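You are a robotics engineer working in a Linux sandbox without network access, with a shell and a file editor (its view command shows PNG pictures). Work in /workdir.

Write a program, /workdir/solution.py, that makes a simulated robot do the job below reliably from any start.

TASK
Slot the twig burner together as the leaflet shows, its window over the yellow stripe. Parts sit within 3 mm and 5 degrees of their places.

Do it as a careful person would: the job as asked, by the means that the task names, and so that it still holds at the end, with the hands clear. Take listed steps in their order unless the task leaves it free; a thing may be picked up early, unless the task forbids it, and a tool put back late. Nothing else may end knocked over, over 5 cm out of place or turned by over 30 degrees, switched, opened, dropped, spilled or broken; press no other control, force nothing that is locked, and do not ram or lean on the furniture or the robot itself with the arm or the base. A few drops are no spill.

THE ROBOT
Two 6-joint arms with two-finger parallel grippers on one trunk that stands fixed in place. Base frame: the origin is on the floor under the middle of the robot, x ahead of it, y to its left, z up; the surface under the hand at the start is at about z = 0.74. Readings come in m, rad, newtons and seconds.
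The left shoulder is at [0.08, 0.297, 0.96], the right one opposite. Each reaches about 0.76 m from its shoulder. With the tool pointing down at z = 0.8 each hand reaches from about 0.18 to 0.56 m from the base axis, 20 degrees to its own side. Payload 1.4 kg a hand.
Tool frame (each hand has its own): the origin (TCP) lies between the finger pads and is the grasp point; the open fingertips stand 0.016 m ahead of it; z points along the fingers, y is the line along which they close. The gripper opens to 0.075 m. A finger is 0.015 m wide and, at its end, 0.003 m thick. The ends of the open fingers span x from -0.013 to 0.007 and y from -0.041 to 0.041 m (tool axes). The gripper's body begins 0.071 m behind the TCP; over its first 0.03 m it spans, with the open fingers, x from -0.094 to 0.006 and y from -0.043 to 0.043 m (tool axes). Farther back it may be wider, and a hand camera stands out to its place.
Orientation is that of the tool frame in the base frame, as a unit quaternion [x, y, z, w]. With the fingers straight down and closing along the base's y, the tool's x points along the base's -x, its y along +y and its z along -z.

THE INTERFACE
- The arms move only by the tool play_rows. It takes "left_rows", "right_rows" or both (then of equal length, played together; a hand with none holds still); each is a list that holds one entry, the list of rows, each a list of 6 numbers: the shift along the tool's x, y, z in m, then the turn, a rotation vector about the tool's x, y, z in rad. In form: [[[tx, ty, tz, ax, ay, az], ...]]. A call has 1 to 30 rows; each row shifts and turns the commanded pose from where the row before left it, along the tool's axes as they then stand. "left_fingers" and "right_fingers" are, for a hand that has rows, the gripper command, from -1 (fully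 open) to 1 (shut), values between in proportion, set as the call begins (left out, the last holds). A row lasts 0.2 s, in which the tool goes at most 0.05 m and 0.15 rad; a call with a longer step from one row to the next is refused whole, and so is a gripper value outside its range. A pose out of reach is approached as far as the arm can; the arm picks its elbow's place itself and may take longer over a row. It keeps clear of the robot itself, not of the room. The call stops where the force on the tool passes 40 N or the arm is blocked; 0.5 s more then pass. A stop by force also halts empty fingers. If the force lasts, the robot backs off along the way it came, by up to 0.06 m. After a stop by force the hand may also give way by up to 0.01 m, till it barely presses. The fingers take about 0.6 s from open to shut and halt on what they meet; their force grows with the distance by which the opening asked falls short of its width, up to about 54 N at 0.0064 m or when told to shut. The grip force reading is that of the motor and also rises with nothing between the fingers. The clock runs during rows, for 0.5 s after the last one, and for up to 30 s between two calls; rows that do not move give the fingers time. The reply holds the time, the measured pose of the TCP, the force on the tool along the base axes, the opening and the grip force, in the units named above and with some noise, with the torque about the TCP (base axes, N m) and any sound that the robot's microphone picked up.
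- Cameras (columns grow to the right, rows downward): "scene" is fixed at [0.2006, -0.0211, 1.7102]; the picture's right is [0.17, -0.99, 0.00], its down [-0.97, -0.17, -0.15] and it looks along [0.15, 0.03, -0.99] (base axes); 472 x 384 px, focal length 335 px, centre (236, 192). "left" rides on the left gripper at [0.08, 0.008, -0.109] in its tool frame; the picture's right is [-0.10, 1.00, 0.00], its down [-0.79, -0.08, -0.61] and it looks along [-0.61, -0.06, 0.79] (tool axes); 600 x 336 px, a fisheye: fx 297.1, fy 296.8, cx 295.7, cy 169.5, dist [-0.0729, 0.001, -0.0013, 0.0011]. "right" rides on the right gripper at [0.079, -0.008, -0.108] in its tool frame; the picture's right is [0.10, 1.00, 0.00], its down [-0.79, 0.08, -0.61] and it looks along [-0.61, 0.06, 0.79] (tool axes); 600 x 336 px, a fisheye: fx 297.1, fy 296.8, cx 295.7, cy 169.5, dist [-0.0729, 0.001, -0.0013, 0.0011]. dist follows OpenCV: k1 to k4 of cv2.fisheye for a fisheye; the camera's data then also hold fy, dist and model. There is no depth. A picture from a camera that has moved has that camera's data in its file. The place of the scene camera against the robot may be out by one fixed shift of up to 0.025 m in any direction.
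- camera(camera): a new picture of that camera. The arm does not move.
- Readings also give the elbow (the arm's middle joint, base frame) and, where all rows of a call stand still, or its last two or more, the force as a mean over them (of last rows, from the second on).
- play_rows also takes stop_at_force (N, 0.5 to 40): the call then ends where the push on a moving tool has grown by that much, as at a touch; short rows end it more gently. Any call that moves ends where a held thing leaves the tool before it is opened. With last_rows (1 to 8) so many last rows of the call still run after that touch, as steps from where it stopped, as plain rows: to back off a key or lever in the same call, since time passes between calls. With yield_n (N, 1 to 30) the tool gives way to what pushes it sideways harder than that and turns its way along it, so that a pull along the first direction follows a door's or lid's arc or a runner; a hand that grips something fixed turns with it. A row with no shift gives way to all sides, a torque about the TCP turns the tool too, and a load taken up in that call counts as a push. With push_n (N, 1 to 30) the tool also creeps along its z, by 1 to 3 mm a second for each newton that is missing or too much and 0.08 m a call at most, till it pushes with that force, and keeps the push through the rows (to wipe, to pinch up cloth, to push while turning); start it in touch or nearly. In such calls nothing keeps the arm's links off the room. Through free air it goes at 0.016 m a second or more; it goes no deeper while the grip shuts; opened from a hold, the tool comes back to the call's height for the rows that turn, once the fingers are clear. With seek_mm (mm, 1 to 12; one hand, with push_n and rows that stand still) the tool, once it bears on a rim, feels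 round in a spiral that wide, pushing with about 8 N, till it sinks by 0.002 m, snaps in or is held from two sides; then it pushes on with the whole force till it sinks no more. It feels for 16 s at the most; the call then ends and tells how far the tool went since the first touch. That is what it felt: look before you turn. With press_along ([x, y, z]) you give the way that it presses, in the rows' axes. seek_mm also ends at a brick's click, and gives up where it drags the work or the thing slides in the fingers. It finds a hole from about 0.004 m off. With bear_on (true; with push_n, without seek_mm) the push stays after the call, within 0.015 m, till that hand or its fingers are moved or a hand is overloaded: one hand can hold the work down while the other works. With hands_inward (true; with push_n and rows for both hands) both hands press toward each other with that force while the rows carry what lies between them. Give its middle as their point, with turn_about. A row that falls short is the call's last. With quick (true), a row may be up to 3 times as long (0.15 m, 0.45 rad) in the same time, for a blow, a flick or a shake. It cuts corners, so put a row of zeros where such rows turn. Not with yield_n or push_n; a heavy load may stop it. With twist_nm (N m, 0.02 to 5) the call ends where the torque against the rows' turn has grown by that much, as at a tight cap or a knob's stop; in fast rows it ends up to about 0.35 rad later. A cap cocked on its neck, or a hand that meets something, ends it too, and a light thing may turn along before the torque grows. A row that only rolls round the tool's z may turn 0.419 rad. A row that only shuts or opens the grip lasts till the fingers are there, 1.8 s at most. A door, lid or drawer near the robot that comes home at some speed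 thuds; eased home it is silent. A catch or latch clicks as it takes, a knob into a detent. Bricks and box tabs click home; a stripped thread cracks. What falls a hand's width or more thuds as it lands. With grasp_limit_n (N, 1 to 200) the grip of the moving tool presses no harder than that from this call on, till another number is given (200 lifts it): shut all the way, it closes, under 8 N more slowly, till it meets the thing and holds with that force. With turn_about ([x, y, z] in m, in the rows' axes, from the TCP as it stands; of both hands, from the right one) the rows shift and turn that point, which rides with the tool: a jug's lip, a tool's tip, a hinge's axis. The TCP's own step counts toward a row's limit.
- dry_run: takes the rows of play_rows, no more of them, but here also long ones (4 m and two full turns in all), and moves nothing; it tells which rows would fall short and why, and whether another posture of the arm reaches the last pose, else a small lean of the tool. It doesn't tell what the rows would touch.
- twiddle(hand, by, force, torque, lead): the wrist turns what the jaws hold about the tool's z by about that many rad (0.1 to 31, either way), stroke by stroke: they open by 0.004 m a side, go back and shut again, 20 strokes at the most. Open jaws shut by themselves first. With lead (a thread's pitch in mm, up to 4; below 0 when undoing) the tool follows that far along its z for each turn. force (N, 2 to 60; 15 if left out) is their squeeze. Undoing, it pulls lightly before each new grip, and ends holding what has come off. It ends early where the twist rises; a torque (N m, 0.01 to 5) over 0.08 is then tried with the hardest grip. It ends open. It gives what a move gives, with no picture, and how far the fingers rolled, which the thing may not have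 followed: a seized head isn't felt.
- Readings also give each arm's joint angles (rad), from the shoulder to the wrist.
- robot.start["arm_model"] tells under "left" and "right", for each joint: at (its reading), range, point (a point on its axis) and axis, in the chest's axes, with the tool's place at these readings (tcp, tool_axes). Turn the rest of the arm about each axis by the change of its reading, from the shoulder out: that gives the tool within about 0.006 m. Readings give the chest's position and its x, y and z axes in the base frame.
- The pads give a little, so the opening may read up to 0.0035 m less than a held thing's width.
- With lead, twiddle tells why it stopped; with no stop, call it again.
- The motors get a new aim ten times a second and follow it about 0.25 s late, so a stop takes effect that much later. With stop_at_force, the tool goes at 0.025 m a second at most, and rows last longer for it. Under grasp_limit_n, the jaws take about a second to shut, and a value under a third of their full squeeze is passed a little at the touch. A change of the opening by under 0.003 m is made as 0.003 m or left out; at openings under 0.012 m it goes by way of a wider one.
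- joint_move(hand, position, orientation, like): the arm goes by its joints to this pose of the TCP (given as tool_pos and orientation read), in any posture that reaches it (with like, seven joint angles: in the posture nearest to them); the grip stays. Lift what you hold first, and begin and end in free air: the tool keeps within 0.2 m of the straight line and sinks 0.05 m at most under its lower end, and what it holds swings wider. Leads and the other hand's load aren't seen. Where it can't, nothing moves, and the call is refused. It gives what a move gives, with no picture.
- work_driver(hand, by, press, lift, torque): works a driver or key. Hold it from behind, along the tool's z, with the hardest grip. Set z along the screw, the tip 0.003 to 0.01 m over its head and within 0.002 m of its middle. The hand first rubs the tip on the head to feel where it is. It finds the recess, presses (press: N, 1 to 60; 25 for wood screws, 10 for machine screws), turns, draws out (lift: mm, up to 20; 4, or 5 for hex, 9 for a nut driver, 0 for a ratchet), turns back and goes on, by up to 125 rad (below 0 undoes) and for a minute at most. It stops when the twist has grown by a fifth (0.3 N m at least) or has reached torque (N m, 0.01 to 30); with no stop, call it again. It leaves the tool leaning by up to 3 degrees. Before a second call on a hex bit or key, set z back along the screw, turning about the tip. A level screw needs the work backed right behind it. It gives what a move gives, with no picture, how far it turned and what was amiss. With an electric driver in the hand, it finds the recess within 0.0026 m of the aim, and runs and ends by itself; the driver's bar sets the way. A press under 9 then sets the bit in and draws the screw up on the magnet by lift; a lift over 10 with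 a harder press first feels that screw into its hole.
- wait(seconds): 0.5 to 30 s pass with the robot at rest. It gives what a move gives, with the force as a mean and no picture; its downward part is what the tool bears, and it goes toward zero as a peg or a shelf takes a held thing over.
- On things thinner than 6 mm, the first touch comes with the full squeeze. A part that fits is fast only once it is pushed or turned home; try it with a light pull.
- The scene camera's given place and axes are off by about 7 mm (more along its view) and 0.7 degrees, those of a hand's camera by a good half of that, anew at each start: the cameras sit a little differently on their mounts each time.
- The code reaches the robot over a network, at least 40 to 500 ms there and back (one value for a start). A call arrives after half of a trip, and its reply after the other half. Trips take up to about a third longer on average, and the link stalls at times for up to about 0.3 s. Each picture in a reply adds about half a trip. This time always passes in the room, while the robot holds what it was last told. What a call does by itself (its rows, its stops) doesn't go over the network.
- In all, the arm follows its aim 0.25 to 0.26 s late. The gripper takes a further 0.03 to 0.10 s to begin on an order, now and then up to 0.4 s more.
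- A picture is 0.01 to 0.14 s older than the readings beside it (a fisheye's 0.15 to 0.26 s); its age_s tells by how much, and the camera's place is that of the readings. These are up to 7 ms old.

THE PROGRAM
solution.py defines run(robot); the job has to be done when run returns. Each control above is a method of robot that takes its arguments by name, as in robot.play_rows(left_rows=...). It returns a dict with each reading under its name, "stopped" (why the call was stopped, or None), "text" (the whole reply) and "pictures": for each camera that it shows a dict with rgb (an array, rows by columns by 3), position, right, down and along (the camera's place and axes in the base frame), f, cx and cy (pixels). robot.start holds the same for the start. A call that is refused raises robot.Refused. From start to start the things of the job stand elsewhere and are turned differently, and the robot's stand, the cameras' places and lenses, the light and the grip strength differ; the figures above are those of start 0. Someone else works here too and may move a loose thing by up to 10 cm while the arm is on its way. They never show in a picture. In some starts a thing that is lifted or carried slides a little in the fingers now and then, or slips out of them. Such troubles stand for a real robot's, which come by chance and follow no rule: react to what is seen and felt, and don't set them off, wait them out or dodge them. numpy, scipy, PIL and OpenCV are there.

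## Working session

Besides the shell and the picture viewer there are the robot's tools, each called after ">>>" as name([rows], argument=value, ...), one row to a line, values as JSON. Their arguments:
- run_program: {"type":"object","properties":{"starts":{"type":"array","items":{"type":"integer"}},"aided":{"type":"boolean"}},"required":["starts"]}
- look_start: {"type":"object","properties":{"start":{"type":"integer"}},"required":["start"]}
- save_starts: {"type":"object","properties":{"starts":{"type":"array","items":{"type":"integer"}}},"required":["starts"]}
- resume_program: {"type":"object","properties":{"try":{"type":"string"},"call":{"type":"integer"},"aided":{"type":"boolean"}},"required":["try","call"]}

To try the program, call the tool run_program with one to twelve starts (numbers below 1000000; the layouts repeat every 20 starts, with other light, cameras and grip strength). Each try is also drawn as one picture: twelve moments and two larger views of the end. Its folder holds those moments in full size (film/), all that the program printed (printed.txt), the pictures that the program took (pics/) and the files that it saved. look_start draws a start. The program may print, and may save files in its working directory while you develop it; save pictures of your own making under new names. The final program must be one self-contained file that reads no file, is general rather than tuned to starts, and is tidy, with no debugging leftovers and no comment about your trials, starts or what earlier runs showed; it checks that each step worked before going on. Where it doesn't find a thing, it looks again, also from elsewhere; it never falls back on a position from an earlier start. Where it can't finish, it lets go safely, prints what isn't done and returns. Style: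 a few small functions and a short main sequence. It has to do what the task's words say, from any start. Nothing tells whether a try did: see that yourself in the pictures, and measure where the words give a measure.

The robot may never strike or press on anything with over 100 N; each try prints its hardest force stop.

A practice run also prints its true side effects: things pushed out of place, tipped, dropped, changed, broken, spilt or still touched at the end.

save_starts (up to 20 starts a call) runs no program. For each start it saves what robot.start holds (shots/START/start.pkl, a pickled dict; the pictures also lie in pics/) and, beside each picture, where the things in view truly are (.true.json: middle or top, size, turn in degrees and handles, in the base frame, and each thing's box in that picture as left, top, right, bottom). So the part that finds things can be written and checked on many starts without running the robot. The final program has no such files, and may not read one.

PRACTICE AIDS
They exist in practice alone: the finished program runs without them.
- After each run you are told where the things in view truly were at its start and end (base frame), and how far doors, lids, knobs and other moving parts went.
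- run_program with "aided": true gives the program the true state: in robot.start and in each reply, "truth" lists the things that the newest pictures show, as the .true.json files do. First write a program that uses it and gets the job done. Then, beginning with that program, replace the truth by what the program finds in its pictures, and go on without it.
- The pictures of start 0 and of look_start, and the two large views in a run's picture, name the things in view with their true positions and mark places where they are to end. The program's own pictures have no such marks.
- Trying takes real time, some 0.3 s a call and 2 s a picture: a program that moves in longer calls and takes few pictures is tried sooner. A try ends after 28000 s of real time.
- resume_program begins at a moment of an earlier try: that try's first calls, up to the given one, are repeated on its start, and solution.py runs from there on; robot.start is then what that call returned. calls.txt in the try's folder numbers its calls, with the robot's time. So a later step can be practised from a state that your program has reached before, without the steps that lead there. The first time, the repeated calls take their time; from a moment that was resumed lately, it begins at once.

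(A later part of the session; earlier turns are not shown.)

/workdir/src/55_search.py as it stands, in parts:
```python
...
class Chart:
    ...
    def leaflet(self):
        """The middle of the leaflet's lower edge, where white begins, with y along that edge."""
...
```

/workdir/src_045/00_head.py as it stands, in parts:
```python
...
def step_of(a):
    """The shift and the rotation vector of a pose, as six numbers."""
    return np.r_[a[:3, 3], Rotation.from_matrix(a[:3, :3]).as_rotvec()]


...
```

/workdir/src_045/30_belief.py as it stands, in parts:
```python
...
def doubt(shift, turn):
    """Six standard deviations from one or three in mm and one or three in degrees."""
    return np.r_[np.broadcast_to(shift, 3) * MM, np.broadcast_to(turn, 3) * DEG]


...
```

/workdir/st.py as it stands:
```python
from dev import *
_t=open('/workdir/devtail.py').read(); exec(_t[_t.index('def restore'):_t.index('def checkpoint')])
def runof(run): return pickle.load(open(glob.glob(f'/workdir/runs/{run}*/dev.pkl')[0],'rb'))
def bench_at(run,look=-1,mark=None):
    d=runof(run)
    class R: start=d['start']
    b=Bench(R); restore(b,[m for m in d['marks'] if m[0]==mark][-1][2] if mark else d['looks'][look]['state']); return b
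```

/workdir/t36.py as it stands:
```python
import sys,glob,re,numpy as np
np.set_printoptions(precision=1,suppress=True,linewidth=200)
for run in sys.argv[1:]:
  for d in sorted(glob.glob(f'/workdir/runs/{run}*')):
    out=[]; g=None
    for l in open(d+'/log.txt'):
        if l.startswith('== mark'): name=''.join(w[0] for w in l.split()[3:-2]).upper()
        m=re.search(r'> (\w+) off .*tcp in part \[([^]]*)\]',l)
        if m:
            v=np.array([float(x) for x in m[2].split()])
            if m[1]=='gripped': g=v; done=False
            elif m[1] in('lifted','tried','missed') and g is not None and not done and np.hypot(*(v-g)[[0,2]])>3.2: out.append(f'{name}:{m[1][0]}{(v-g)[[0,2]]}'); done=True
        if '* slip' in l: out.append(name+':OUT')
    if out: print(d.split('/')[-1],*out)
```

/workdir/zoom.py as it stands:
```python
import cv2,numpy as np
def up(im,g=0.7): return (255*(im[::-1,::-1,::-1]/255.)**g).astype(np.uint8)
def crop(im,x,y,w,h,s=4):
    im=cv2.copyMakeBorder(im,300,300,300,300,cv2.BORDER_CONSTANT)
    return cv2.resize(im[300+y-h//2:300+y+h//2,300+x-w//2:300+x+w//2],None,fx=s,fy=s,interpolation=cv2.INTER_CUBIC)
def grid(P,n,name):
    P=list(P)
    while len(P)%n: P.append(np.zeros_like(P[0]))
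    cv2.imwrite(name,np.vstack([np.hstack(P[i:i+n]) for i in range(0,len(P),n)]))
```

>>> run_program(starts=[159,160,161,162,163,164,165,166,167,168,169,170])

```text
start 159: the program ran to its end; ended at 969 s after 575 calls; force stops 0; side effects: none; picture: runs/047_start159/film.png
truly, at the start (base frame, m): side plate middle [0.541, 0.242, 0.808], turned -1.0 degrees; side plate middle [0.54, 0.206, 0.808], turned -1.0 degrees; plain plate middle [0.54, 0.17, 0.801], turned -1.0 degrees; window plate middle [0.539, 0.134, 0.801], turned -1.0 degrees; fire grate middle [0.281, -0.097, 0.752], turned 79.0 degrees; firebrick liner middle [0.562, -0.13, 0.803], turned -89.0 degrees; firebrick liner middle [0.563, -0.182, 0.803], turned -89.0 degrees; flue top middle [0.357, -0.285, 0.75], turned -7.0 degrees; lower pot bar middle [0.34, 0.198, 0.762], turned 5.0 degrees; upper pot bar middle [0.344, 0.158, 0.762], turned 5.0 degrees; burner foot plate middle [0.425, 0.025, 0.746], turned -90.0 degrees; bar comb middle [0.342, 0.178, 0.749], turned -85.0 degrees; liner comb middle [0.563, -0.156, 0.752], turned -89.0 degrees; plate comb middle [0.54, 0.188, 0.756], turned -91.0 degrees
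truly, at the end (base frame, m): side plate middle [0.425, -0.023, 0.807], turned 0.0 degrees; side plate middle [0.426, 0.073, 0.807], turned 0.0 degrees; plain plate middle [0.473, 0.025, 0.807], turned -90.0 degrees; window plate middle [0.378, 0.024, 0.807], turned -90.0 degrees; fire grate middle [0.424, 0.025, 0.756], turned 90.0 degrees; firebrick liner middle [0.425, 0.061, 0.801], turned -90.0 degrees; flue top middle [0.426, 0.025, 0.872], turned -90.0 degrees; lower pot bar middle [0.425, 0.025, 0.884], turned 0.0 degrees; upper pot bar middle [0.426, 0.025, 0.884], turned -90.0 degrees; blanket middle [0.469, -0.477, 0.763], its own corners [[0.333, -0.474, 0.741], [0.439, -0.522, 0.741], [0.537, -0.43, 0.745], [0.496, -0.562, 0.741]], 21% lying open; bar comb middle [0.341, 0.182, 0.749], turned -85.0 degrees; plate comb middle [0.54, 0.188, 0.756], turned -91.0 degrees; liner comb middle [0.562, -0.157, 0.752], turned -89.0 degrees
Setback: the liner comb is not to be found.
calls 575 pics 174 cpu 139

start 160: the program ran to its end; ended at 937 s after 522 calls; force stops 0; side effects: none; picture: runs/047_start160/film.png
truly, at the start (base frame, m): side plate middle [0.443, 0.311, 0.808], turned -1.0 degrees; side plate middle [0.442, 0.275, 0.808], turned -1.0 degrees; plain plate middle [0.442, 0.239, 0.801], turned -1.0 degrees; window plate middle [0.441, 0.203, 0.801], turned -1.0 degrees; fire grate middle [0.233, -0.049, 0.752], turned -4.0 degrees; firebrick liner middle [0.51, -0.109, 0.803], turned -91.0 degrees; firebrick liner middle [0.509, -0.161, 0.803], turned -91.0 degrees; flue top middle [0.345, -0.19, 0.75], turned 3.0 degrees; lower pot bar middle [0.229, 0.221, 0.762], turned 8.0 degrees; upper pot bar middle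 [0.235, 0.181, 0.762], turned 8.0 degrees; plate comb middle [0.442, 0.257, 0.756], turned -91.0 degrees; burner foot plate middle [0.375, 0.075, 0.746], turned -90.0 degrees; bar comb middle [0.232, 0.201, 0.749], turned -82.0 degrees; liner comb middle [0.51, -0.135, 0.752], turned -91.0 degrees; leaflet middle [0.678, 0.067, 0.873], turned -90.0 degrees
truly, at the end (base frame, m): side plate middle [0.375, 0.027, 0.807], turned 0.0 degrees; side plate middle [0.375, 0.123, 0.807], turned 0.0 degrees; plain plate middle [0.423, 0.075, 0.807], turned -90.0 degrees; window plate middle [0.328, 0.074, 0.807], turned -90.0 degrees; fire grate middle [0.374, 0.076, 0.756], turned -90.0 degrees; firebrick liner middle [0.375, 0.111, 0.801], turned -90.0 degrees; flue top middle [0.376, 0.074, 0.872], turned -90.0 degrees; lower pot bar middle [0.376, 0.074, 0.884], turned 0.0 degrees; upper pot bar middle [0.376, 0.074, 0.884], turned -90.0 degrees; blanket middle [0.419, -0.427, 0.763], its own corners [[0.283, -0.424, 0.741], [0.389, -0.472, 0.741], [0.488, -0.38, 0.745], [0.446, -0.512, 0.741]], 21% lying open; plate comb middle [0.442, 0.257, 0.756], turned -91.0 degrees; bar comb middle [0.231, 0.202, 0.749], turned -82.0 degrees; burner foot plate middle [0.375, 0.075, 0.746], turned -90.0 degrees; liner comb middle [0.509, -0.137, 0.752], turned -90.0 degrees
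calls 522 pics 150 cpu 79

start 161: the program ran to its end; ended at 867 s after 529 calls; force stops 0; side effects: none; picture: runs/047_start161/film.png
truly, at the start (base frame, m): side plate middle [0.437, 0.353, 0.808], turned 9.0 degrees; side plate middle [0.443, 0.317, 0.808], turned 9.0 degrees; plain plate middle [0.448, 0.282, 0.801], turned 9.0 degrees; window plate middle [0.454, 0.246, 0.801], turned 9.0 degrees; fire grate middle [0.236, 0.15, 0.752], turned 139.0 degrees; firebrick liner middle [0.491, -0.005, 0.803], turned -89.0 degrees; firebrick liner middle [0.492, -0.057, 0.803], turned -89.0 degrees; flue top middle [0.299, -0.068, 0.75], turned 114.0 degrees; lower pot bar middle [0.251, 0.342, 0.762], turned 17.0 degrees; upper pot bar middle [0.263, 0.303, 0.762], turned 17.0 degrees; bar comb middle [0.257, 0.323, 0.749], turned -73.0 degrees; burner foot plate middle [0.375, 0.125, 0.746], turned -90.0 degrees; liner comb middle [0.491, -0.031, 0.752], turned -89.0 degrees; plate comb middle [0.445, 0.299, 0.756], turned -81.0 degrees; leaflet middle [0.665, 0.151, 0.873], turned -93.0 degrees
truly, at the end (base frame, m): side plate middle [0.375, 0.077, 0.807], turned 0.0 degrees; side plate middle [0.375, 0.173, 0.807], turned 0.0 degrees; plain plate middle [0.423, 0.125, 0.807], turned -90.0 degrees; window plate middle [0.327, 0.125, 0.807], turned -90.0 degrees; fire grate middle [0.375, 0.125, 0.756], turned 90.0 degrees; firebrick liner middle [0.375, 0.161, 0.801], turned -90.0 degrees; flue top middle [0.375, 0.126, 0.872], turned -90.0 degrees; lower pot bar middle [0.376, 0.126, 0.885], turned 0.0 degrees; upper pot bar middle [0.375, 0.125, 0.885], turned -90.0 degrees; bar comb middle [0.257, 0.323, 0.749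], turned -73.0 degrees; blanket middle [0.419, -0.377, 0.763], its own corners [[0.283, -0.374, 0.741], [0.389, -0.422, 0.741], [0.488, -0.33, 0.745], [0.446, -0.462, 0.741]], 21% lying open; plate comb middle [0.445, 0.3, 0.756], turned -81.0 degrees; burner foot plate middle [0.375, 0.125, 0.746], turned -90.0 degrees
calls 529 pics 150 cpu 66

start 162: the program ran to its end; ended at 955 s after 534 calls; force stops 0; side effects: none; picture: runs/047_start162/film.png
truly, at the start (base frame, m): side plate middle [0.518, 0.262, 0.808], turned -2.0 degrees; side plate middle [0.517, 0.227, 0.808], turned -2.0 degrees; plain plate middle [0.515, 0.191, 0.801], turned -2.0 degrees; window plate middle [0.514, 0.155, 0.801], turned -2.0 degrees; fire grate middle [0.289, 0.133, 0.752], turned -93.0 degrees; firebrick liner middle [0.45, -0.167, 0.803], turned -75.0 degrees; firebrick liner middle [0.463, -0.217, 0.803], turned -75.0 degrees; flue top middle [0.303, -0.238, 0.75], turned -156.0 degrees; lower pot bar middle [0.363, 0.25, 0.762], turned 0.0 degrees; upper pot bar middle [0.363, 0.21, 0.762], turned 0.0 degrees; bar comb middle [0.363, 0.23, 0.749], turned -90.0 degrees; burner foot plate middle [0.425, 0.025, 0.746], turned -90.0 degrees; liner comb middle [0.456, -0.192, 0.752], turned -75.0 degrees; plate comb middle [0.516, 0.209, 0.756], turned -92.0 degrees
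truly, at the end (base frame, m): side plate middle [0.425, -0.023, 0.807], turned 0.0 degrees; side plate middle [0.424, 0.073, 0.807], turned 0.0 degrees; plain plate middle [0.472, 0.025, 0.807], turned -90.0 degrees; window plate middle [0.377, 0.025, 0.807], turned -90.0 degrees; fire grate middle [0.425, 0.025, 0.756], turned -90.0 degrees; firebrick liner middle [0.424, 0.061, 0.801], turned -90.0 degrees; flue top middle [0.424, 0.025, 0.872], turned -90.0 degrees; lower pot bar middle [0.424, 0.025, 0.885], turned 0.0 degrees; upper pot bar middle [0.424, 0.025, 0.885], turned -90.0 degrees; blanket middle [0.469, -0.477, 0.763], its own corners [[0.333, -0.474, 0.741], [0.439, -0.522, 0.741], [0.538, -0.43, 0.745], [0.496, -0.562, 0.741]], 21% lying open; bar comb middle [0.363, 0.232, 0.749], turned -90.0 degrees; liner comb middle [0.456, -0.192, 0.752], turned -75.0 degrees; plate comb middle [0.516, 0.209, 0.756], turned -92.0 degrees
calls 534 pics 156 cpu 69

start 163: the program ran to its end; ended at 946 s after 657 calls; force stops 0; side effects: none; picture: runs/047_start163/film.png
truly, at the start (base frame, m): side plate middle [0.521, 0.197, 0.808], turned 0.0 degrees; side plate middle [0.521, 0.161, 0.808], turned 0.0 degrees; plain plate middle [0.521, 0.125, 0.801], turned 0.0 degrees; window plate middle [0.521, 0.089, 0.801], turned 0.0 degrees; fire grate middle [0.336, -0.241, 0.752], turned 147.0 degrees; firebrick liner middle [0.602, -0.165, 0.803], turned -94.0 degrees; firebrick liner middle [0.598, -0.217, 0.803], turned -94.0 degrees; flue top middle [0.466, -0.236, 0.75], turned -94.0 degrees; lower pot bar middle [0.338, 0.102, 0.762], turned -13.0 degrees; upper pot bar middle [0.329, 0.063, 0.762], turned -13.0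 degrees; blanket middle [0.519, -0.527, 0.763], its own corners [[0.383, -0.524, 0.741], [0.489, -0.572, 0.741], [0.587, -0.48, 0.745], [0.546, -0.612, 0.741]], 21% lying open
truly, at the end (base frame, m): side plate middle [0.476, -0.073, 0.807], turned 0.0 degrees; side plate middle [0.476, 0.023, 0.807], turned 0.0 degrees; plain plate middle [0.524, -0.025, 0.807], turned 90.0 degrees; window plate middle [0.427, -0.026, 0.807], turned -90.0 degrees; fire grate middle [0.476, -0.024, 0.756], turned 90.0 degrees; firebrick liner middle [0.476, 0.011, 0.801], turned -90.0 degrees; firebrick liner middle [0.475, -0.061, 0.801], turned -90.0 degrees; flue top middle [0.476, -0.025, 0.872], turned -90.0 degrees; lower pot bar middle [0.476, -0.025, 0.885], turned 0.0 degrees; upper pot bar middle [0.476, -0.025, 0.885], turned 90.0 degrees; blanket middle [0.519, -0.527, 0.763], its own corners [[0.383, -0.524, 0.741], [0.489, -0.572, 0.741], [0.587, -0.48, 0.745], [0.546, -0.612, 0.741]], 21% lying open; bar comb middle [0.333, 0.081, 0.749], turned -102.0 degrees; plate comb middle [0.519, 0.142, 0.756], turned -89.0 degrees; liner comb middle [0.599, -0.194, 0.752], turned -94.0 degrees
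Setback: the upper pot bar has fallen and is not to be found.
calls 657 pics 172 cpu 130

start 164: the program ran to its end; ended at 767 s after 546 calls; force stops 0; side effects: none; picture: runs/047_start164/film.png
truly, at the start (base frame, m): side plate middle [0.446, 0.246, 0.808], turned 0.0 degrees; side plate middle [0.446, 0.21, 0.808], turned 0.0 degrees; plain plate middle [0.446, 0.174, 0.801], turned 0.0 degrees; window plate middle [0.446, 0.138, 0.801], turned 0.0 degrees; fire grate middle [0.416, -0.316, 0.752], turned -107.0 degrees; firebrick liner middle [0.424, -0.113, 0.803], turned -70.0 degrees; firebrick liner middle [0.442, -0.162, 0.803], turned -70.0 degrees; flue top middle [0.267, -0.144, 0.75], turned 152.0 degrees; lower pot bar middle [0.298, 0.229, 0.762], turned 2.0 degrees; upper pot bar middle [0.299, 0.189, 0.762], turned 2.0 degrees; plate comb middle [0.446, 0.192, 0.756], turned -90.0 degrees; bar comb middle [0.299, 0.209, 0.749], turned -88.0 degrees; burner foot plate middle [0.375, 0.025, 0.746], turned -90.0 degrees; liner comb middle [0.433, -0.137, 0.752], turned -70.0 degrees; leaflet middle [0.646, -0.034, 0.873], turned -96.0 degrees
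truly, at the end (base frame, m): side plate middle [0.375, -0.023, 0.807], turned 0.0 degrees; side plate middle [0.375, 0.073, 0.807], turned 0.0 degrees; plain plate middle [0.423, 0.025, 0.807], turned -90.0 degrees; window plate middle [0.327, 0.025, 0.807], turned -90.0 degrees; fire grate middle [0.375, 0.026, 0.756], turned -90.0 degrees; firebrick liner middle [0.375, 0.061, 0.801], turned -90.0 degrees; flue top middle [0.375, 0.025, 0.872], turned 90.0 degrees; lower pot bar middle [0.374, 0.024, 0.884], turned 0.0 degrees; upper pot bar middle [0.374, 0.024, 0.885], turned -90.0 degrees; blanket middle [0.419, -0.477, 0.763], its own corners [[0.283, -0.474, 0.741], [0.389, -0.522, 0.741], [0.487, -0.43, 0.745], [0.446, -0.562, 0.741]], 21% lying open; bar comb middle [0.298, 0.21, 0.749], turned -88.0 degrees; plate comb middle [0.446, 0.193, 0.756], turned -90.0 degrees; liner comb middle [0.433, -0.137, 0.752], turned -70.0 degrees
calls 546 pics 159 cpu 95

start 165: the program ran to its end; ended at 820 s after 516 calls; force stops 0; side effects: none; picture: runs/047_start165/film.png
truly, at the start (base frame, m): side plate middle [0.487, 0.31, 0.808], turned 5.0 degrees; side plate middle [0.49, 0.274, 0.808], turned 5.0 degrees; plain plate middle [0.493, 0.238, 0.801], turned 5.0 degrees; window plate middle [0.496, 0.202, 0.801], turned 5.0 degrees; fire grate middle [0.277, 0.113, 0.752], turned 158.0 degrees; firebrick liner middle [0.52, -0.057, 0.803], turned -104.0 degrees; firebrick liner middle [0.508, -0.107, 0.803], turned -104.0 degrees; flue top middle [0.308, -0.103, 0.75], turned -5.0 degrees; lower pot bar middle [0.35, 0.268, 0.762], turned 0.0 degrees; upper pot bar middle [0.35, 0.228, 0.762], turned 0.0 degrees;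 bar comb middle [0.35, 0.248, 0.749], turned -90.0 degrees; plate comb middle [0.491, 0.256, 0.756], turned -85.0 degrees; burner foot plate middle [0.425, 0.075, 0.746], turned -90.0 degrees; liner comb middle [0.514, -0.082, 0.752], turned -104.0 degrees; leaflet middle [0.695, 0.075, 0.873], turned -87.0 degrees
truly, at the end (base frame, m): side plate middle [0.426, 0.027, 0.807], turned 1.0 degrees; side plate middle [0.425, 0.123, 0.807], turned 1.0 degrees; plain plate middle [0.473, 0.075, 0.807], turned -90.0 degrees; window plate middle [0.377, 0.074, 0.807], turned -90.0 degrees; fire grate middle [0.425, 0.075, 0.756], turned -90.0 degrees; firebrick liner middle [0.425, 0.111, 0.801], turned -90.0 degrees; flue top middle [0.426, 0.075, 0.872], turned 90.0 degrees; lower pot bar middle [0.426, 0.075, 0.885], turned 0.0 degrees; upper pot bar middle [0.427, 0.074, 0.885], turned -90.0 degrees; bar comb middle [0.35, 0.249, 0.749], turned -90.0 degrees; blanket middle [0.469, -0.427, 0.763], its own corners [[0.333, -0.424, 0.741], [0.439, -0.472, 0.741], [0.538, -0.38, 0.745], [0.496, -0.512, 0.741]], 21% lying open; plate comb middle [0.491, 0.256, 0.756], turned -85.0 degrees; burner foot plate middle [0.425, 0.075, 0.746], turned -90.0 degrees
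calls 516 pics 146 cpu 65

start 166: the program ran to its end; ended at 700 s after 526 calls; force stops 0; side effects: none; picture: runs/047_start166/film.png
truly, at the start (base frame, m): side plate middle [0.526, 0.248, 0.808], turned 11.0 degrees; side plate middle [0.533, 0.213, 0.808], turned 11.0 degrees; plain plate middle [0.539, 0.177, 0.801], turned 11.0 degrees; window plate middle [0.546, 0.142, 0.801], turned 11.0 degrees; fire grate middle [0.364, -0.321, 0.752], turned -9.0 degrees; firebrick liner middle [0.546, -0.1, 0.803], turned -75.0 degrees; firebrick liner middle [0.559, -0.15, 0.803], turned -75.0 degrees; flue top middle [0.491, -0.276, 0.75], turned 171.0 degrees; lower pot bar middle [0.319, 0.203, 0.762], turned -22.0 degrees; upper pot bar middle [0.304, 0.166, 0.762], turned -22.0 degrees; burner foot plate middle [0.425, 0.025, 0.746], turned -90.0 degrees; liner comb middle [0.552, -0.125, 0.752], turned -75.0 degrees; bar comb middle [0.312, 0.184, 0.749], turned -112.0 degrees; plate comb middle [0.536, 0.195, 0.756], turned -79.0 degrees
truly, at the end (base frame, m): side plate middle [0.425, -0.023, 0.807], turned 0.0 degrees; side plate middle [0.425, 0.073, 0.807], turned 0.0 degrees; plain plate middle [0.473, 0.025, 0.807], turned -90.0 degrees; window plate middle [0.378, 0.025, 0.807], turned -90.0 degrees; fire grate middle [0.425, 0.025, 0.756], turned -90.0 degrees; firebrick liner middle [0.424, 0.062, 0.801], turned -90.0 degrees; flue top middle [0.425, 0.024, 0.872], turned 90.0 degrees; lower pot bar middle [0.425, 0.024, 0.885], turned 0.0 degrees; upper pot bar middle [0.425, 0.024, 0.885], turned -90.0 degrees; blanket middle [0.469, -0.477, 0.763], its own corners [[0.333, -0.474, 0.741], [0.439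, -0.522, 0.741], [0.538, -0.43, 0.745], [0.496, -0.562, 0.741]], 21% lying open; bar comb middle [0.312, 0.185, 0.749], turned -112.0 degrees; plate comb middle [0.536, 0.196, 0.756], turned -79.0 degrees
calls 526 pics 149 cpu 64

start 167: the program ran to its end; ended at 843 s after 663 calls; force stops 0; side effects: none; picture: runs/047_start167/film.png
truly, at the start (base frame, m): side plate middle [0.561, 0.245, 0.808], turned 6.0 degrees; side plate middle [0.565, 0.21, 0.808], turned 6.0 degrees; plain plate middle [0.569, 0.174, 0.801], turned 6.0 degrees; window plate middle [0.573, 0.138, 0.801], turned 6.0 degrees; fire grate middle [0.397, -0.112, 0.752], turned 178.0 degrees; firebrick liner middle [0.567, -0.186, 0.803], turned -99.0 degrees; firebrick liner middle [0.559, -0.238, 0.803], turned -99.0 degrees; flue top middle [0.415, -0.283, 0.75], turned 178.0 degrees; lower pot bar middle [0.408, 0.186, 0.762], turned 0.0 degrees; upper pot bar middle [0.408, 0.146, 0.762], turned 0.0 degrees; burner foot plate middle [0.475, 0.025, 0.746], turned -90.0 degrees; bar comb middle [0.408, 0.166, 0.749], turned -90.0 degrees; liner comb middle [0.563, -0.212, 0.752], turned -99.0 degrees; plate comb middle [0.567, 0.192, 0.756], turned -84.0 degrees
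truly, at the end (base frame, m): side plate middle [0.475, -0.023, 0.807], turned 0.0 degrees; side plate middle [0.475, 0.073, 0.807], turned 0.0 degrees; plain plate middle [0.523, 0.024, 0.807], turned -90.0 degrees; window plate middle [0.427, 0.025, 0.807], turned -90.0 degrees; fire grate middle [0.475, 0.025, 0.756], turned -90.0 degrees; firebrick liner middle [0.475, 0.061, 0.801], turned -90.0 degrees; firebrick liner middle [0.475, -0.011, 0.801], turned -90.0 degrees; flue top middle [0.475, 0.024, 0.872], turned 90.0 degrees; lower pot bar middle [0.475, 0.024, 0.884], turned 0.0 degrees; upper pot bar middle [0.474, 0.024, 0.884], turned -90.0 degrees; blanket middle [0.519, -0.477, 0.763], its own corners [[0.383, -0.474, 0.741], [0.489, -0.522, 0.741], [0.587, -0.43, 0.745], [0.546, -0.562, 0.741]], 21% lying open; bar comb middle [0.408, 0.168, 0.749], turned -90.0 degrees; plate comb middle [0.567, 0.193, 0.756], turned -84.0 degrees; liner comb middle [0.562, -0.213, 0.752], turned -99.0 degrees
calls 663 pics 181 cpu 72

start 168: the program ran to its end; ended at 764 s after 532 calls; force stops 0; side effects: none; picture: runs/047_start168/film.png
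truly, at the start (base frame, m): side plate middle [0.474, 0.302, 0.808], turned 12.0 degrees; side plate middle [0.482, 0.266, 0.808], turned 12.0 degrees; plain plate middle [0.489, 0.231, 0.801], turned 12.0 degrees; window plate middle [0.497, 0.196, 0.801], turned 12.0 degrees; fire grate middle [0.278, -0.065, 0.752], turned 5.0 degrees; firebrick liner middle [0.544, -0.094, 0.803], turned -83.0 degrees; firebrick liner middle [0.551, -0.146, 0.803], turned -83.0 degrees; flue top middle [0.329, -0.221, 0.75], turned -23.0 degrees; lower pot bar middle [0.326, 0.312, 0.762], turned 0.0 degrees; upper pot bar middle [0.326, 0.272, 0.762], turned 0.0 degrees; burner foot plate middle [0.425, 0.075, 0.746], turned -90.0 degrees; bar comb middle [0.326, 0.292, 0.749], turned -90.0 degrees; liner comb middle [0.547, -0.12, 0.752], turned -83.0 degrees; plate comb middle [0.485, 0.249, 0.756], turned -78.0 degrees
truly, at the end (base frame, m): side plate middle [0.426, 0.027, 0.807], turned 0.0 degrees; side plate middle [0.424, 0.123, 0.807], turned 0.0 degrees; plain plate middle [0.473, 0.076, 0.807], turned -90.0 degrees; window plate middle [0.377, 0.075, 0.807], turned -89.0 degrees; fire grate middle [0.425, 0.076, 0.756], turned 90.0 degrees; firebrick liner middle [0.424, 0.111, 0.801], turned -90.0 degrees; firebrick liner middle [0.425, 0.039, 0.801], turned -90.0 degrees; flue top middle [0.425, 0.075, 0.872], turned -90.0 degrees; lower pot bar middle [0.425, 0.075, 0.885], turned 0.0 degrees; upper pot bar middle [0.425, 0.074, 0.885], turned -90.0 degrees; bar comb middle [0.326, 0.291, 0.749], turned -90.0 degrees; blanket middle [0.469, -0.427, 0.763], its own corners [[0.333, -0.424, 0.741], [0.439, -0.472, 0.741], [0.538, -0.38, 0.745], [0.496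, -0.512, 0.741]], 21% lying open; plate comb middle [0.485, 0.25, 0.756], turned -78.0 degrees; burner foot plate middle [0.425, 0.075, 0.746], turned -90.0 degrees
calls 532 pics 148 cpu 66

start 169: the program ran to its end; ended at 843 s after 513 calls; force stops 0; side effects: none; picture: runs/047_start169/film.png
truly, at the start (base frame, m): side plate middle [0.503, 0.245, 0.808], turned 8.0 degrees; side plate middle [0.508, 0.21, 0.808], turned 8.0 degrees; plain plate middle [0.513, 0.174, 0.801], turned 8.0 degrees; window plate middle [0.518, 0.138, 0.801], turned 8.0 degrees; fire grate middle [0.383, -0.124, 0.752], turned -13.0 degrees; firebrick liner middle [0.503, -0.159, 0.803], turned -102.0 degrees; firebrick liner middle [0.492, -0.209, 0.803], turned -102.0 degrees; flue top middle [0.338, -0.282, 0.75], turned 8.0 degrees; lower pot bar middle [0.289, 0.2, 0.762], turned -8.0 degrees; upper pot bar middle [0.284, 0.16, 0.762], turned -8.0 degrees; burner foot plate middle [0.425, 0.025, 0.746], turned -90.0 degrees; liner comb middle [0.497, -0.184, 0.752], turned -102.0 degrees; bar comb middle [0.286, 0.18, 0.749], turned -98.0 degrees
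truly, at the end (base frame, m): side plate middle [0.424, -0.023, 0.807], turned 0.0 degrees; side plate middle [0.425, 0.073, 0.807], turned 0.0 degrees; plain plate middle [0.473, 0.024, 0.807], turned -90.0 degrees; window plate middle [0.377, 0.025, 0.807], turned -90.0 degrees; fire grate middle [0.424, 0.025, 0.756], turned -90.0 degrees; firebrick liner middle [0.424, 0.061, 0.801], turned -90.0 degrees; firebrick liner middle [0.424, -0.011, 0.801], turned -90.0 degrees; flue top middle [0.425, 0.024, 0.872], turned 89.0 degrees; lower pot bar middle [0.424, 0.024, 0.885], turned -1.0 degrees; upper pot bar middle [0.425, 0.024, 0.885], turned -90.0 degrees; blanket middle [0.469, -0.477, 0.763], its own corners [[0.333, -0.474, 0.741], [0.439, -0.522, 0.741], [0.537, -0.43, 0.745], [0.496, -0.562, 0.741]], 21% lying open; bar comb middle [0.286, 0.18, 0.749], turned -98.0 degrees; plate comb middle [0.511, 0.192, 0.756], turned -82.0 degrees; liner comb middle [0.496, -0.186, 0.752], turned -102.0 degrees
calls 513 pics 144 cpu 63

start 170: the program ran to its end; ended at 1317 s after 727 calls; force stops 0; side effects: none; picture: runs/047_start170/film.png
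truly, at the start (base frame, m): side plate middle [0.525, 0.3, 0.808], turned 2.0 degrees; side plate middle [0.527, 0.264, 0.808], turned 2.0 degrees; plain plate middle [0.528, 0.228, 0.801], turned 2.0 degrees; window plate middle [0.53, 0.192, 0.801], turned 2.0 degrees; fire grate middle [0.596, -0.19, 0.752], turned -113.0 degrees; firebrick liner middle [0.609, -0.053, 0.803], turned -88.0 degrees; firebrick liner middle [0.611, -0.105, 0.803], turned -88.0 degrees; flue top middle [0.43, -0.228, 0.75], turned 116.0 degrees; lower pot bar middle [0.332, 0.232, 0.762], turned -4.0 degrees; upper pot bar middle [0.329, 0.192, 0.762], turned -4.0 degrees; blanket middle [0.519, -0.427, 0.763], its own corners [[0.383, -0.424, 0.741], [0.489, -0.472, 0.741], [0.588, -0.38, 0.745], [0.546, -0.512, 0.741]], 21% lying open; bar comb middle [0.331, 0.212, 0.749], turned -94.0 degrees
truly, at the end (base frame, m): side plate middle [0.475, 0.027, 0.807], turned 0.0 degrees; side plate middle [0.475, 0.123, 0.807], turned 0.0 degrees; plain plate middle [0.523, 0.075, 0.807], turned -90.0 degrees; window plate middle [0.427, 0.075, 0.807], turned -90.0 degrees; fire grate middle [0.475, 0.075, 0.756], turned -90.0 degrees; firebrick liner middle [0.476, 0.111, 0.801], turned -90.0 degrees; firebrick liner middle [0.476, 0.039, 0.801], turned -90.0 degrees; flue top middle [0.475, 0.075, 0.872], turned 90.0 degrees; lower pot bar middle [0.475, 0.076, 0.885], turned 0.0 degrees; upper pot bar middle [0.475, 0.076, 0.885], turned -90.0 degrees; bar comb middle [0.33, 0.214, 0.749], turned -94.0 degrees; blanket middle [0.519, -0.427, 0.763], its own corners [[0.383, -0.424, 0.741], [0.489, -0.472, 0.741], [0.588, -0.38, 0.745], [0.546, -0.512, 0.741]], 21% lying open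; plate comb middle [0.538, 0.231, 0.756], turned -99.0 degrees
Setback: the fire grate does not go in.
calls 727 pics 198 cpu 87
```

```bash
cd /workdir && ./sm 047 | cut -c1-620; python3 t36.py 047
```

```text
047_start159  * setback the liner comb is not to be found  S:s0.22  S:s0.22  S:l0.64  S:s0.65  S:s0.44  S:s0.33  S:s0.21  S:s0.21  S:s0.37  S:s0.29  S:l0.32  |FG@89 l0/15 |LL@128 r20 |RL@180 r15 |RSP@231 l15 |LSP@280 l15 tops[ 20.1 -36.7] tops[ 36.5 -36.2] |PP@338 l40 |WP@400 l20 tops[ 36.4 -36.5] |FT@456 r15 |LPB@495 l15 |UPB@534 l15/-30
047_start160  |FG@36 r15L11 |LL@76 r25x |RL@134 r15 |RSP@184 l15 |LSP@236 l15 tops[ 36.7 -36. ] |PP@286 l20 |WP@345 l15 tops[ 36.4 -36.5] |FT@401 r20 |LPB@443 l0 |UPB@480 l0/-30
047_start161  |FG@28 l-15 |LL@67 l25 |RL@110 r20 |RSP@166 l15 |LSP@214 l15 tops[ 36. -36.6] |PP@265 l20 |WP@319 l15 tops[ 36.3 -36.4] |FT@393 l15 |LPB@444 l0/35 |UPB@481 l5/35
047_start162  |FG@29 l0 |LL@72 r20 |RL@114 r15 |RSP@159 l15 |LSP@208 l15 tops[ 36.7 -36.3] |PP@258 l40 |WP@316 l20 !331 the held thing left the to  * slip window plate [509.  149.7 783. ] l20 tops[ 37.4 -35.3] |FT@397 r15 |LPB@430 l15 !445 the held thing left the to  * slip lower pot bar [362.5 247.7 776.5] l15 |UPB@489 l20/20
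047_start163  |FG@34 r15 |LL@79 r25 |RL@128 r25 |RSP@178 l35 |LSP@228 l15 tops[ 21.3 -35.2] tops[ 36.2 -36.2] |PP@292 r55 |WP@360 l30 tops[ 35.4 -37.7] |FT@427 r15x |LPB@488 r20x |UPB@550 r30/20 !569 the held thing left the to  * slip upper pot bar [313.6  52.1 775. ]  * setback the upper pot bar has fallen and is not to be found  |UPB@593 r30/20
047_start164  |FG@44 r15 |LL@86 r15 |RL@123 r15 |RSP@166 l15 |LSP@214 l15 tops[ 36.8 -21.3] tops[ 36.5 -36.6] |PP@266 l30 |WP@357 l15 tops[ 36. -36.9] |FT@418 r15 |LPB@462 l15/20 |UPB@503 l15/20
047_start165  |FG@29 l15 |LL@71 l35 |RL@113 r15 |RSP@158 l15 |LSP@205 l15 tops[ 36.1 -36.8] |PP@253 l30 |WP@321 l15 tops[ 35.8 -37. ] |FT@387 l15 |LPB@431 l15 |UPB@467 l15/20
047_start166  |FG@27 r15 |LL@68 r25 |RL@115 r25 |RSP@159 l15x |LSP@225 l15 tops[ 36.7 -35.6] |PP@275 l40 |WP@335 l20 tops[ 37.2 -35.3] |FT@403 r20 |LPB@447 l15 |UPB@485 l25/20
047_start167  |FG@30 l20 |LL@73 r30x |RL@131 r15 |RSP@175 l25x |LSP@241 l20 tops[ 36.4 -36.1] |PP@290 l55/-12 !306 the held thing left the to  * slip plain plate [552.5 181.8 782.5] l55/-12x |WP@472 l25 tops[ 37. -36.] |FT@545 r25 |LPB@581 l20 |UPB@616 l35/-40
047_start168  |FG@30 l15 |LL@75 r35 |RL@124 r20 |RSP@175 l15 |LSP@221 l15 tops[ 36.3 -36.1] |PP@267 l40 |WP@338 l20 tops[ 36.3 -36.1] |FT@400 r30 |LPB@447 l15 |UPB@487 l20/20
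047_start169  |FG@28 r15 |LL@71 r20 |RL@119 r15 |RSP@168 l15 |LSP@216 l15 tops[ 36.4 -36.1] |PP@263 l35 |WP@326 l15 tops[ 36.5 -36. ] |FT@384 r20 |LPB@425 l15/35 |UPB@464 l20/35
047_start170  |FG@32 r30L11 !55 the held thing left the to  * slip fire grate [ 620.1 -185.2  857.1]  S:s0.29 r30L11xxxxx * setback the fire grate does not go in xx |FG@236 r30/15L11 |LL@282 r45 |RL@326 r35 |RSP@377 l20 |LSP@425 l15 tops[ 36.1 -37.6] |PP@471 l60/-12 |WP@538 l30 tops[ 36.5 -36.3] |FT@599 r40 |LPB@639 l15 |UPB@680 l30/20
047_start162 WP:OUT LPB:OUT
047_start163 FT:m[0.8 5.2] UPB:OUT
047_start166 LL:t[1.3 6.4] RSP:m[-0.1  6.4] FT:t[1.  6.6]
047_start167 RSP:m[1.8 5.1] PP:OUT
047_start170 FG:OUT FG:t[-2.4 -3.5] LL:l[-11.6   0.8] RL:l[-9.5  0.4]
```

```bash
cd /workdir && awk '/== mark pick fire/{exit} 1' runs/047_start159/log.txt | sed 's/  */ /g; s/\[ /\[/g' | grep . | tr '\n' '~' | sed 's/\(look [0-9]* [slr]\) ~/\1/g; s/~|/ |/g' | tr '~' '\n' | cut -c1-130 | head -64
```

```text
| fingers ok n108 q0.77 d2.7/0.2 | fingers ok n108 q0.74 d4.3/0.1 
look 0 slook 1 s search scene foot plate 0.23 [172.5 427.5 -95. ]
look 2 s search scene foot plate 0.22 [172.5 427.5 -95. ]
look 3 l search left foot plate 0.56 [427.5 25. 0. ]
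look 4 l bearing left foot plate 0.66 0.77 344 | foot plate ok n265 q0.84 d0.2/0.2 
look 5 r bearing right foot plate 0.55 0.77 343 | foot plate ok n271 q0.83 d0.7/0.6 
look 6 s search scene fire grate 0.63 [267.5 -110. -10. ]
 search scene bar comb 0.45 [467.5 205. 70. ]
 search scene flue top 0.35 [345. -292.5 85. ]
 search scene liner comb 0.31 [320. 142.5 5. ]
 search scene plate comb 0.19 [202.5 280. -90. ]
look 7 r bearing right fire grate 0.54 0.74 238 | fire grate ok n280 q0.72 d0.1/0.1 
look 8 l bearing left bar comb 0.1 0.42 209
look 9 r bearing right flue top 0.53 0.75 323 | flue top ok n365 q0.75 d0.2/0.0 
look 10 l bearing left liner comb 0.31 0.52 234 | liner comb NO n111 q0.55 d0.0/0.0 
look 11 s search scene bar comb 0.42 [335. 175. 5.]
 search scene liner comb 0.2 [172.5 297.5 -85. ]
 search scene plate comb 0.18 [210. 315. -90.]
look 12 l bearing left bar comb 0.66 0.78 210 | bar comb ok n105 q0.78 d0.2/0.1 
look 13 l search left plate comb 0.4 [527.5 185. -0. ]
 search left liner comb 0.17 [340. -480. -85.]
look 14 l bearing left plate comb 0.58 0.69 645 | plate comb ok n212 q0.76 d0.4/0.1 
look 15 r search right liner comb 0.17 [410. -470. -90.]
look 16 l search left liner comb 0.2 [415. -480. -85.]
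look 17 r search right liner comb 0.17 [415. -455. -5.]
look 18 l search left liner comb -0.06 [665. 140. -10.]
look 19 r search right liner comb 0.17 [422.5 -470. 55. ]
look 20 l search left liner comb 0.11 [372.5 -477.5 -80. ]
look 21 r search right liner comb 0.2 [415. -460. -10.]
 * setback the liner comb is not to be found | fingers ok n108 q0.77 d0.0/0.0 | fingers ok n108 q0.75 d0.0/0.0 
look 22 slook 23 s search scene foot plate 0.22 [197.5 340. -85. ]
look 24 s search scene foot plate 0.22 [197.5 342.5 -85. ]
look 25 l search left foot plate 0.64 [415. 25. -0.]
look 26 l bearing left foot plate 0.63 0.75 358 | foot plate ok n278 q0.85 d0.4/0.0 
look 27 r bearing right foot plate 0.66 0.75 358 | foot plate ok n278 q0.83 d0.4/0.1 
look 28 s search scene fire grate 0.65 [275. -97.5 -10. ]
 search scene bar comb 0.44 [335. 175. 5.]
 search scene flue top 0.33 [352.5 -282.5 85. ]
 search scene liner comb 0.21 [175. 295. -90.]
 search scene plate comb 0.21 [210. 315. -90.]
look 29 r bearing right fire grate 0.53 0.74 238 | fire grate ok n280 q0.72 d0.0/0.0 
look 30 l bearing left bar comb 0.64 0.78 210 | bar comb ok n105 q0.79 d0.2/0.0 
look 31 r bearing right flue top 0.52 0.73 323 | flue top ok n368 q0.73 d0.3/0.1 
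look 32 s search scene liner comb 0.37 [555. -157.5 0. ]
 search scene plate comb 0.29 [230. 317.5 85. ]
look 33 r bearing right liner comb 0.49 0.76 273 | liner comb ok n119 q0.66 d0.9/0.1 
look 34 l bearing left plate comb 0.01 0.41 668
look 35 l search left plate comb 0.32 [512.5 182.5 0. ]
look 36 l bearing left plate comb 0.54 0.71 658 | plate comb ok n208 q0.81 d0.4/0.1 
look 37 l | foot plate ok n288 q0.80 d1.3/0.1 | fingers ok n108 q0.83 d0.0/0.0 | liner comb ok n89 q0.77 d4.8/0.1 | plate comb ok 
look 38 r | foot plate ok n292 q0.78 d2.0/0.2 | fingers ok n108 q0.75 d0.0/0.0 | liner comb ok n120 q0.67 d0.7/0.1 | plate comb ok
```

```bash
cd /workdir && awk '/== mark pick upper/{f=1} /== mark fit upper/{f=0} f' runs/047_start163/log.txt | sed 's/  */ /g; s/\[ /\[/g; s/ sd \[[^]]*\] \[[^]]*\]//; s/ F \[.*tcp/ tcp/' | grep . | cut -c1-170 | head -44
```

```text
== mark pick upper pot bar call 550
 grip right (0, 30, 20, 0, 0.0, 0.0)
look 140 r | foot plate ok n18 q0.82 d2.3/0.3 | bar comb ok n81 q0.83 d0.5/0.1 | upper pot bar ok n61 q0.80 d0.1/0.1 
 grip right (0, 30, 20, 0, 0.0, 0.0)
look 141 r | foot plate ok n119 q0.63 d0.6/0.1 | bar comb ok n68 q0.82 d0.5/0.2 | upper pot bar ok n61 q0.73 d0.2/0.3 
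look 142 r | foot plate ok n116 q0.69 d0.6/0.1 | bar comb ok n89 q0.83 d0.4/0.0 | upper pot bar ok n60 q0.79 d0.1/0.1 
look 143 r | foot plate ok n102 q0.65 d0.1/0.0 | bar comb ok n95 q0.81 d0.6/0.1 | upper pot bar ok n75 q0.78 d0.3/0.1 
 > gripped off [-88.5 -146.6 -122.2] [0.2 -0. 77.4] tcp in part [18.1 0.7 36.2] call 568
 ! 569 play_rows stopped in row 5 (right hand): the held thing left the tool; the commanded pose is now the measured one
 * slip upper pot bar [313.6 52.1 775. ]
== mark slip upper pot bar call 572
look 144 l | bar comb ok n109 q0.70 d1.7/0.4 
 guesses [40.1 39.1 38.9 38.6 30.8 26.6] 65 0.39102160360452576 [294.4 101. 745.7 1.5 0.2 -12.1]
look 145 l | foot plate ok n132 q0.75 d1.1/0.1 
 guesses [74.4 70.3 69.8 69.5 69.4 68.9 68.2 67.9 67.5 66.2] 52 0.7438453539339094 [337.7 62.3 739.7 62.3 -1.2 -19.1]
look 146 l | foot plate ok n98 q0.77 d2.0/0.2 | upper pot bar NO n54 q0.47 d0.0/0.0 
look 147 l | bar comb ok n113 q0.73 d0.9/0.0 
 guesses [41.3 40.8 37.4 35.8 33.4 32.2] 62 0.4077343065031044 [305.8 97.8 746.1 1.1 -0.1 -12. ]
look 148 l | foot plate ok n132 q0.75 d1.4/0.1 
 guesses [71.2 71.1 71.1 71. 70.9 70.7 68.2 68.1 66.8 66.4] 60 0.7116077803078935 [330.6 67.2 747.2 59.9 -7.2 -10.3]
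look 149 l | foot plate ok n86 q0.76 d2.7/0.2 | upper pot bar NO n64 q0.42 d0.0/0.0 
 * setback the upper pot bar has fallen and is not to be found
look 150 l | foot plate ok n104 q0.64 d1.0/0.1 | lower pot bar ok n82 q0.78 d0.3/0.2 | flue top ok n256 q0.64 d1.7/1.0 | window plate ok n111 q0.57 d0.5/0.5 | plain plate
look 151 r | foot plate ok n105 q0.72 d1.5/0.2 | lower pot bar ok n78 q0.73 d0.4/0.2 | flue top ok n328 q0.65 d0.5/0.3 | window plate ok n87 q0.65 d0.8/0.5 | plain plate 
 > inspected off [0.7 -0.6 -1.5] [-0.8 -0.1 0.7] tcp in part [-177.4 -329.3 250. ] call 593
 > inspected off [0.7 -0.5 0.3] [-0.2 -0.1 0.3] tcp in part [-175.4 -424.2 251.3] call 593
 > inspected off [0.3 -0.6 0. ] [0.2 0. -0.1] tcp in part [-377.5 221.9 244.7] call 593
 > inspected off [-0.6 0.3 -0.4] [0.8 -0.3 -0.1] tcp in part [-374.8 127.9 246.5] call 593
 > inspected off [0.8 -0.3 0.3] [-0.7 -0.1 0.2] tcp in part [-175.3 -377.2 130.6] call 593
 > inspected off [0.2 -0.2 0.3] [-0. -0.1 0.1] tcp in part [-173.7 -376.3 129.4] call 593
== mark pick upper pot bar call 593
 grip right (0, 30, 20, 0, 0.5, 0.0)
look 152 r | foot plate ok n13 q0.75 d1.7/0.2 | upper pot bar NO n61 q0.42 d0.0/0.0 
look 153 r | upper pot bar ok n76 q0.55 d25.2/0.9 
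 grip right (0, 30, 20, 0, 0.0, 0.0)
look 154 r | foot plate ok n76 q0.72 d2.8/0.3 | upper pot bar NO n36 q0.47 d0.0/0.0 
look 155 l | bar comb ok n114 q0.71 d0.4/0.1 
 guesses [50.3 50.2 47.3 41.7 39.2 32.2] 55 0.5032689272030453 [326.2 94.8 745.8 -2.4 0.3 -12.9]
look 156 l | foot plate ok n132 q0.72 d1.0/0.4 
 guesses [74.3 74. 73.9 72.8 72.8 72.8 72.4 72.3 72.2 72.2] 66 0.7429736784819373 [316.9 50.1 755.7 0.3 -0.9 -12.4]
look 157 l | foot plate ok n66 q0.75 d0.9/0.1 | upper pot bar ok n69 q0.78 d1.2/0.3 
 grip right (0, 30, 20, 0, 0.0, 0.0)
look 158 r | foot plate ok n79 q0.72 d0.8/0.1 | upper pot bar ok n74 q0.80 d3.1/1.0 
 grip right (0, 30, 20, 0, 0.0, 0.0)
```

```bash
cd /workdir && python3 show.py 047_start163 144 145 157 s=3 at=bar w=600 h=450 n=3 && cp view/a.png view/b.png && python3 - <<'E'
from st import *
D=runof('047_start159'); 
ims=[cv2.resize(D['looks'][i]['data']['rgb'][:,:,::-1],None,fx=1.9,fy=1.9,interpolation=cv2.INTER_CUBIC) for i in (1,6)]
a=np.hstack(ims); b=cv2.imread('view/b.png'); w=max(a.shape[1],b.shape[1])
pad=lambda x: cv2.copyMakeBorder(x,0,0,0,w-x.shape[1],0)
cv2.imwrite('view/a.png',np.vstack([pad(a),pad(b)]))
for i in (1,6,23,32):
    b=bench_at('047_start159',look=i); print(i,step_of(b.leaflet.pose)/doubt(1,1),step_of(b.overhead.pose)[:3]*1e3)
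E
```

```text
1 [ 450.   -150.    740.      3.14   23.86  -14.78] [ 180.3 -676.5 1363.4]
6 [ 450.   -150.    740.      3.14   23.86  -14.78] [ 180.3 -676.5 1363.4]
23 [667.5  -50.   740.     3.14  23.86 -14.78] [ 182.37 -678.7  1372.88]
32 [665.95 -53.32 741.26   3.2   23.9  -14.84] [ 180.48 -682.02 1373.88]
```

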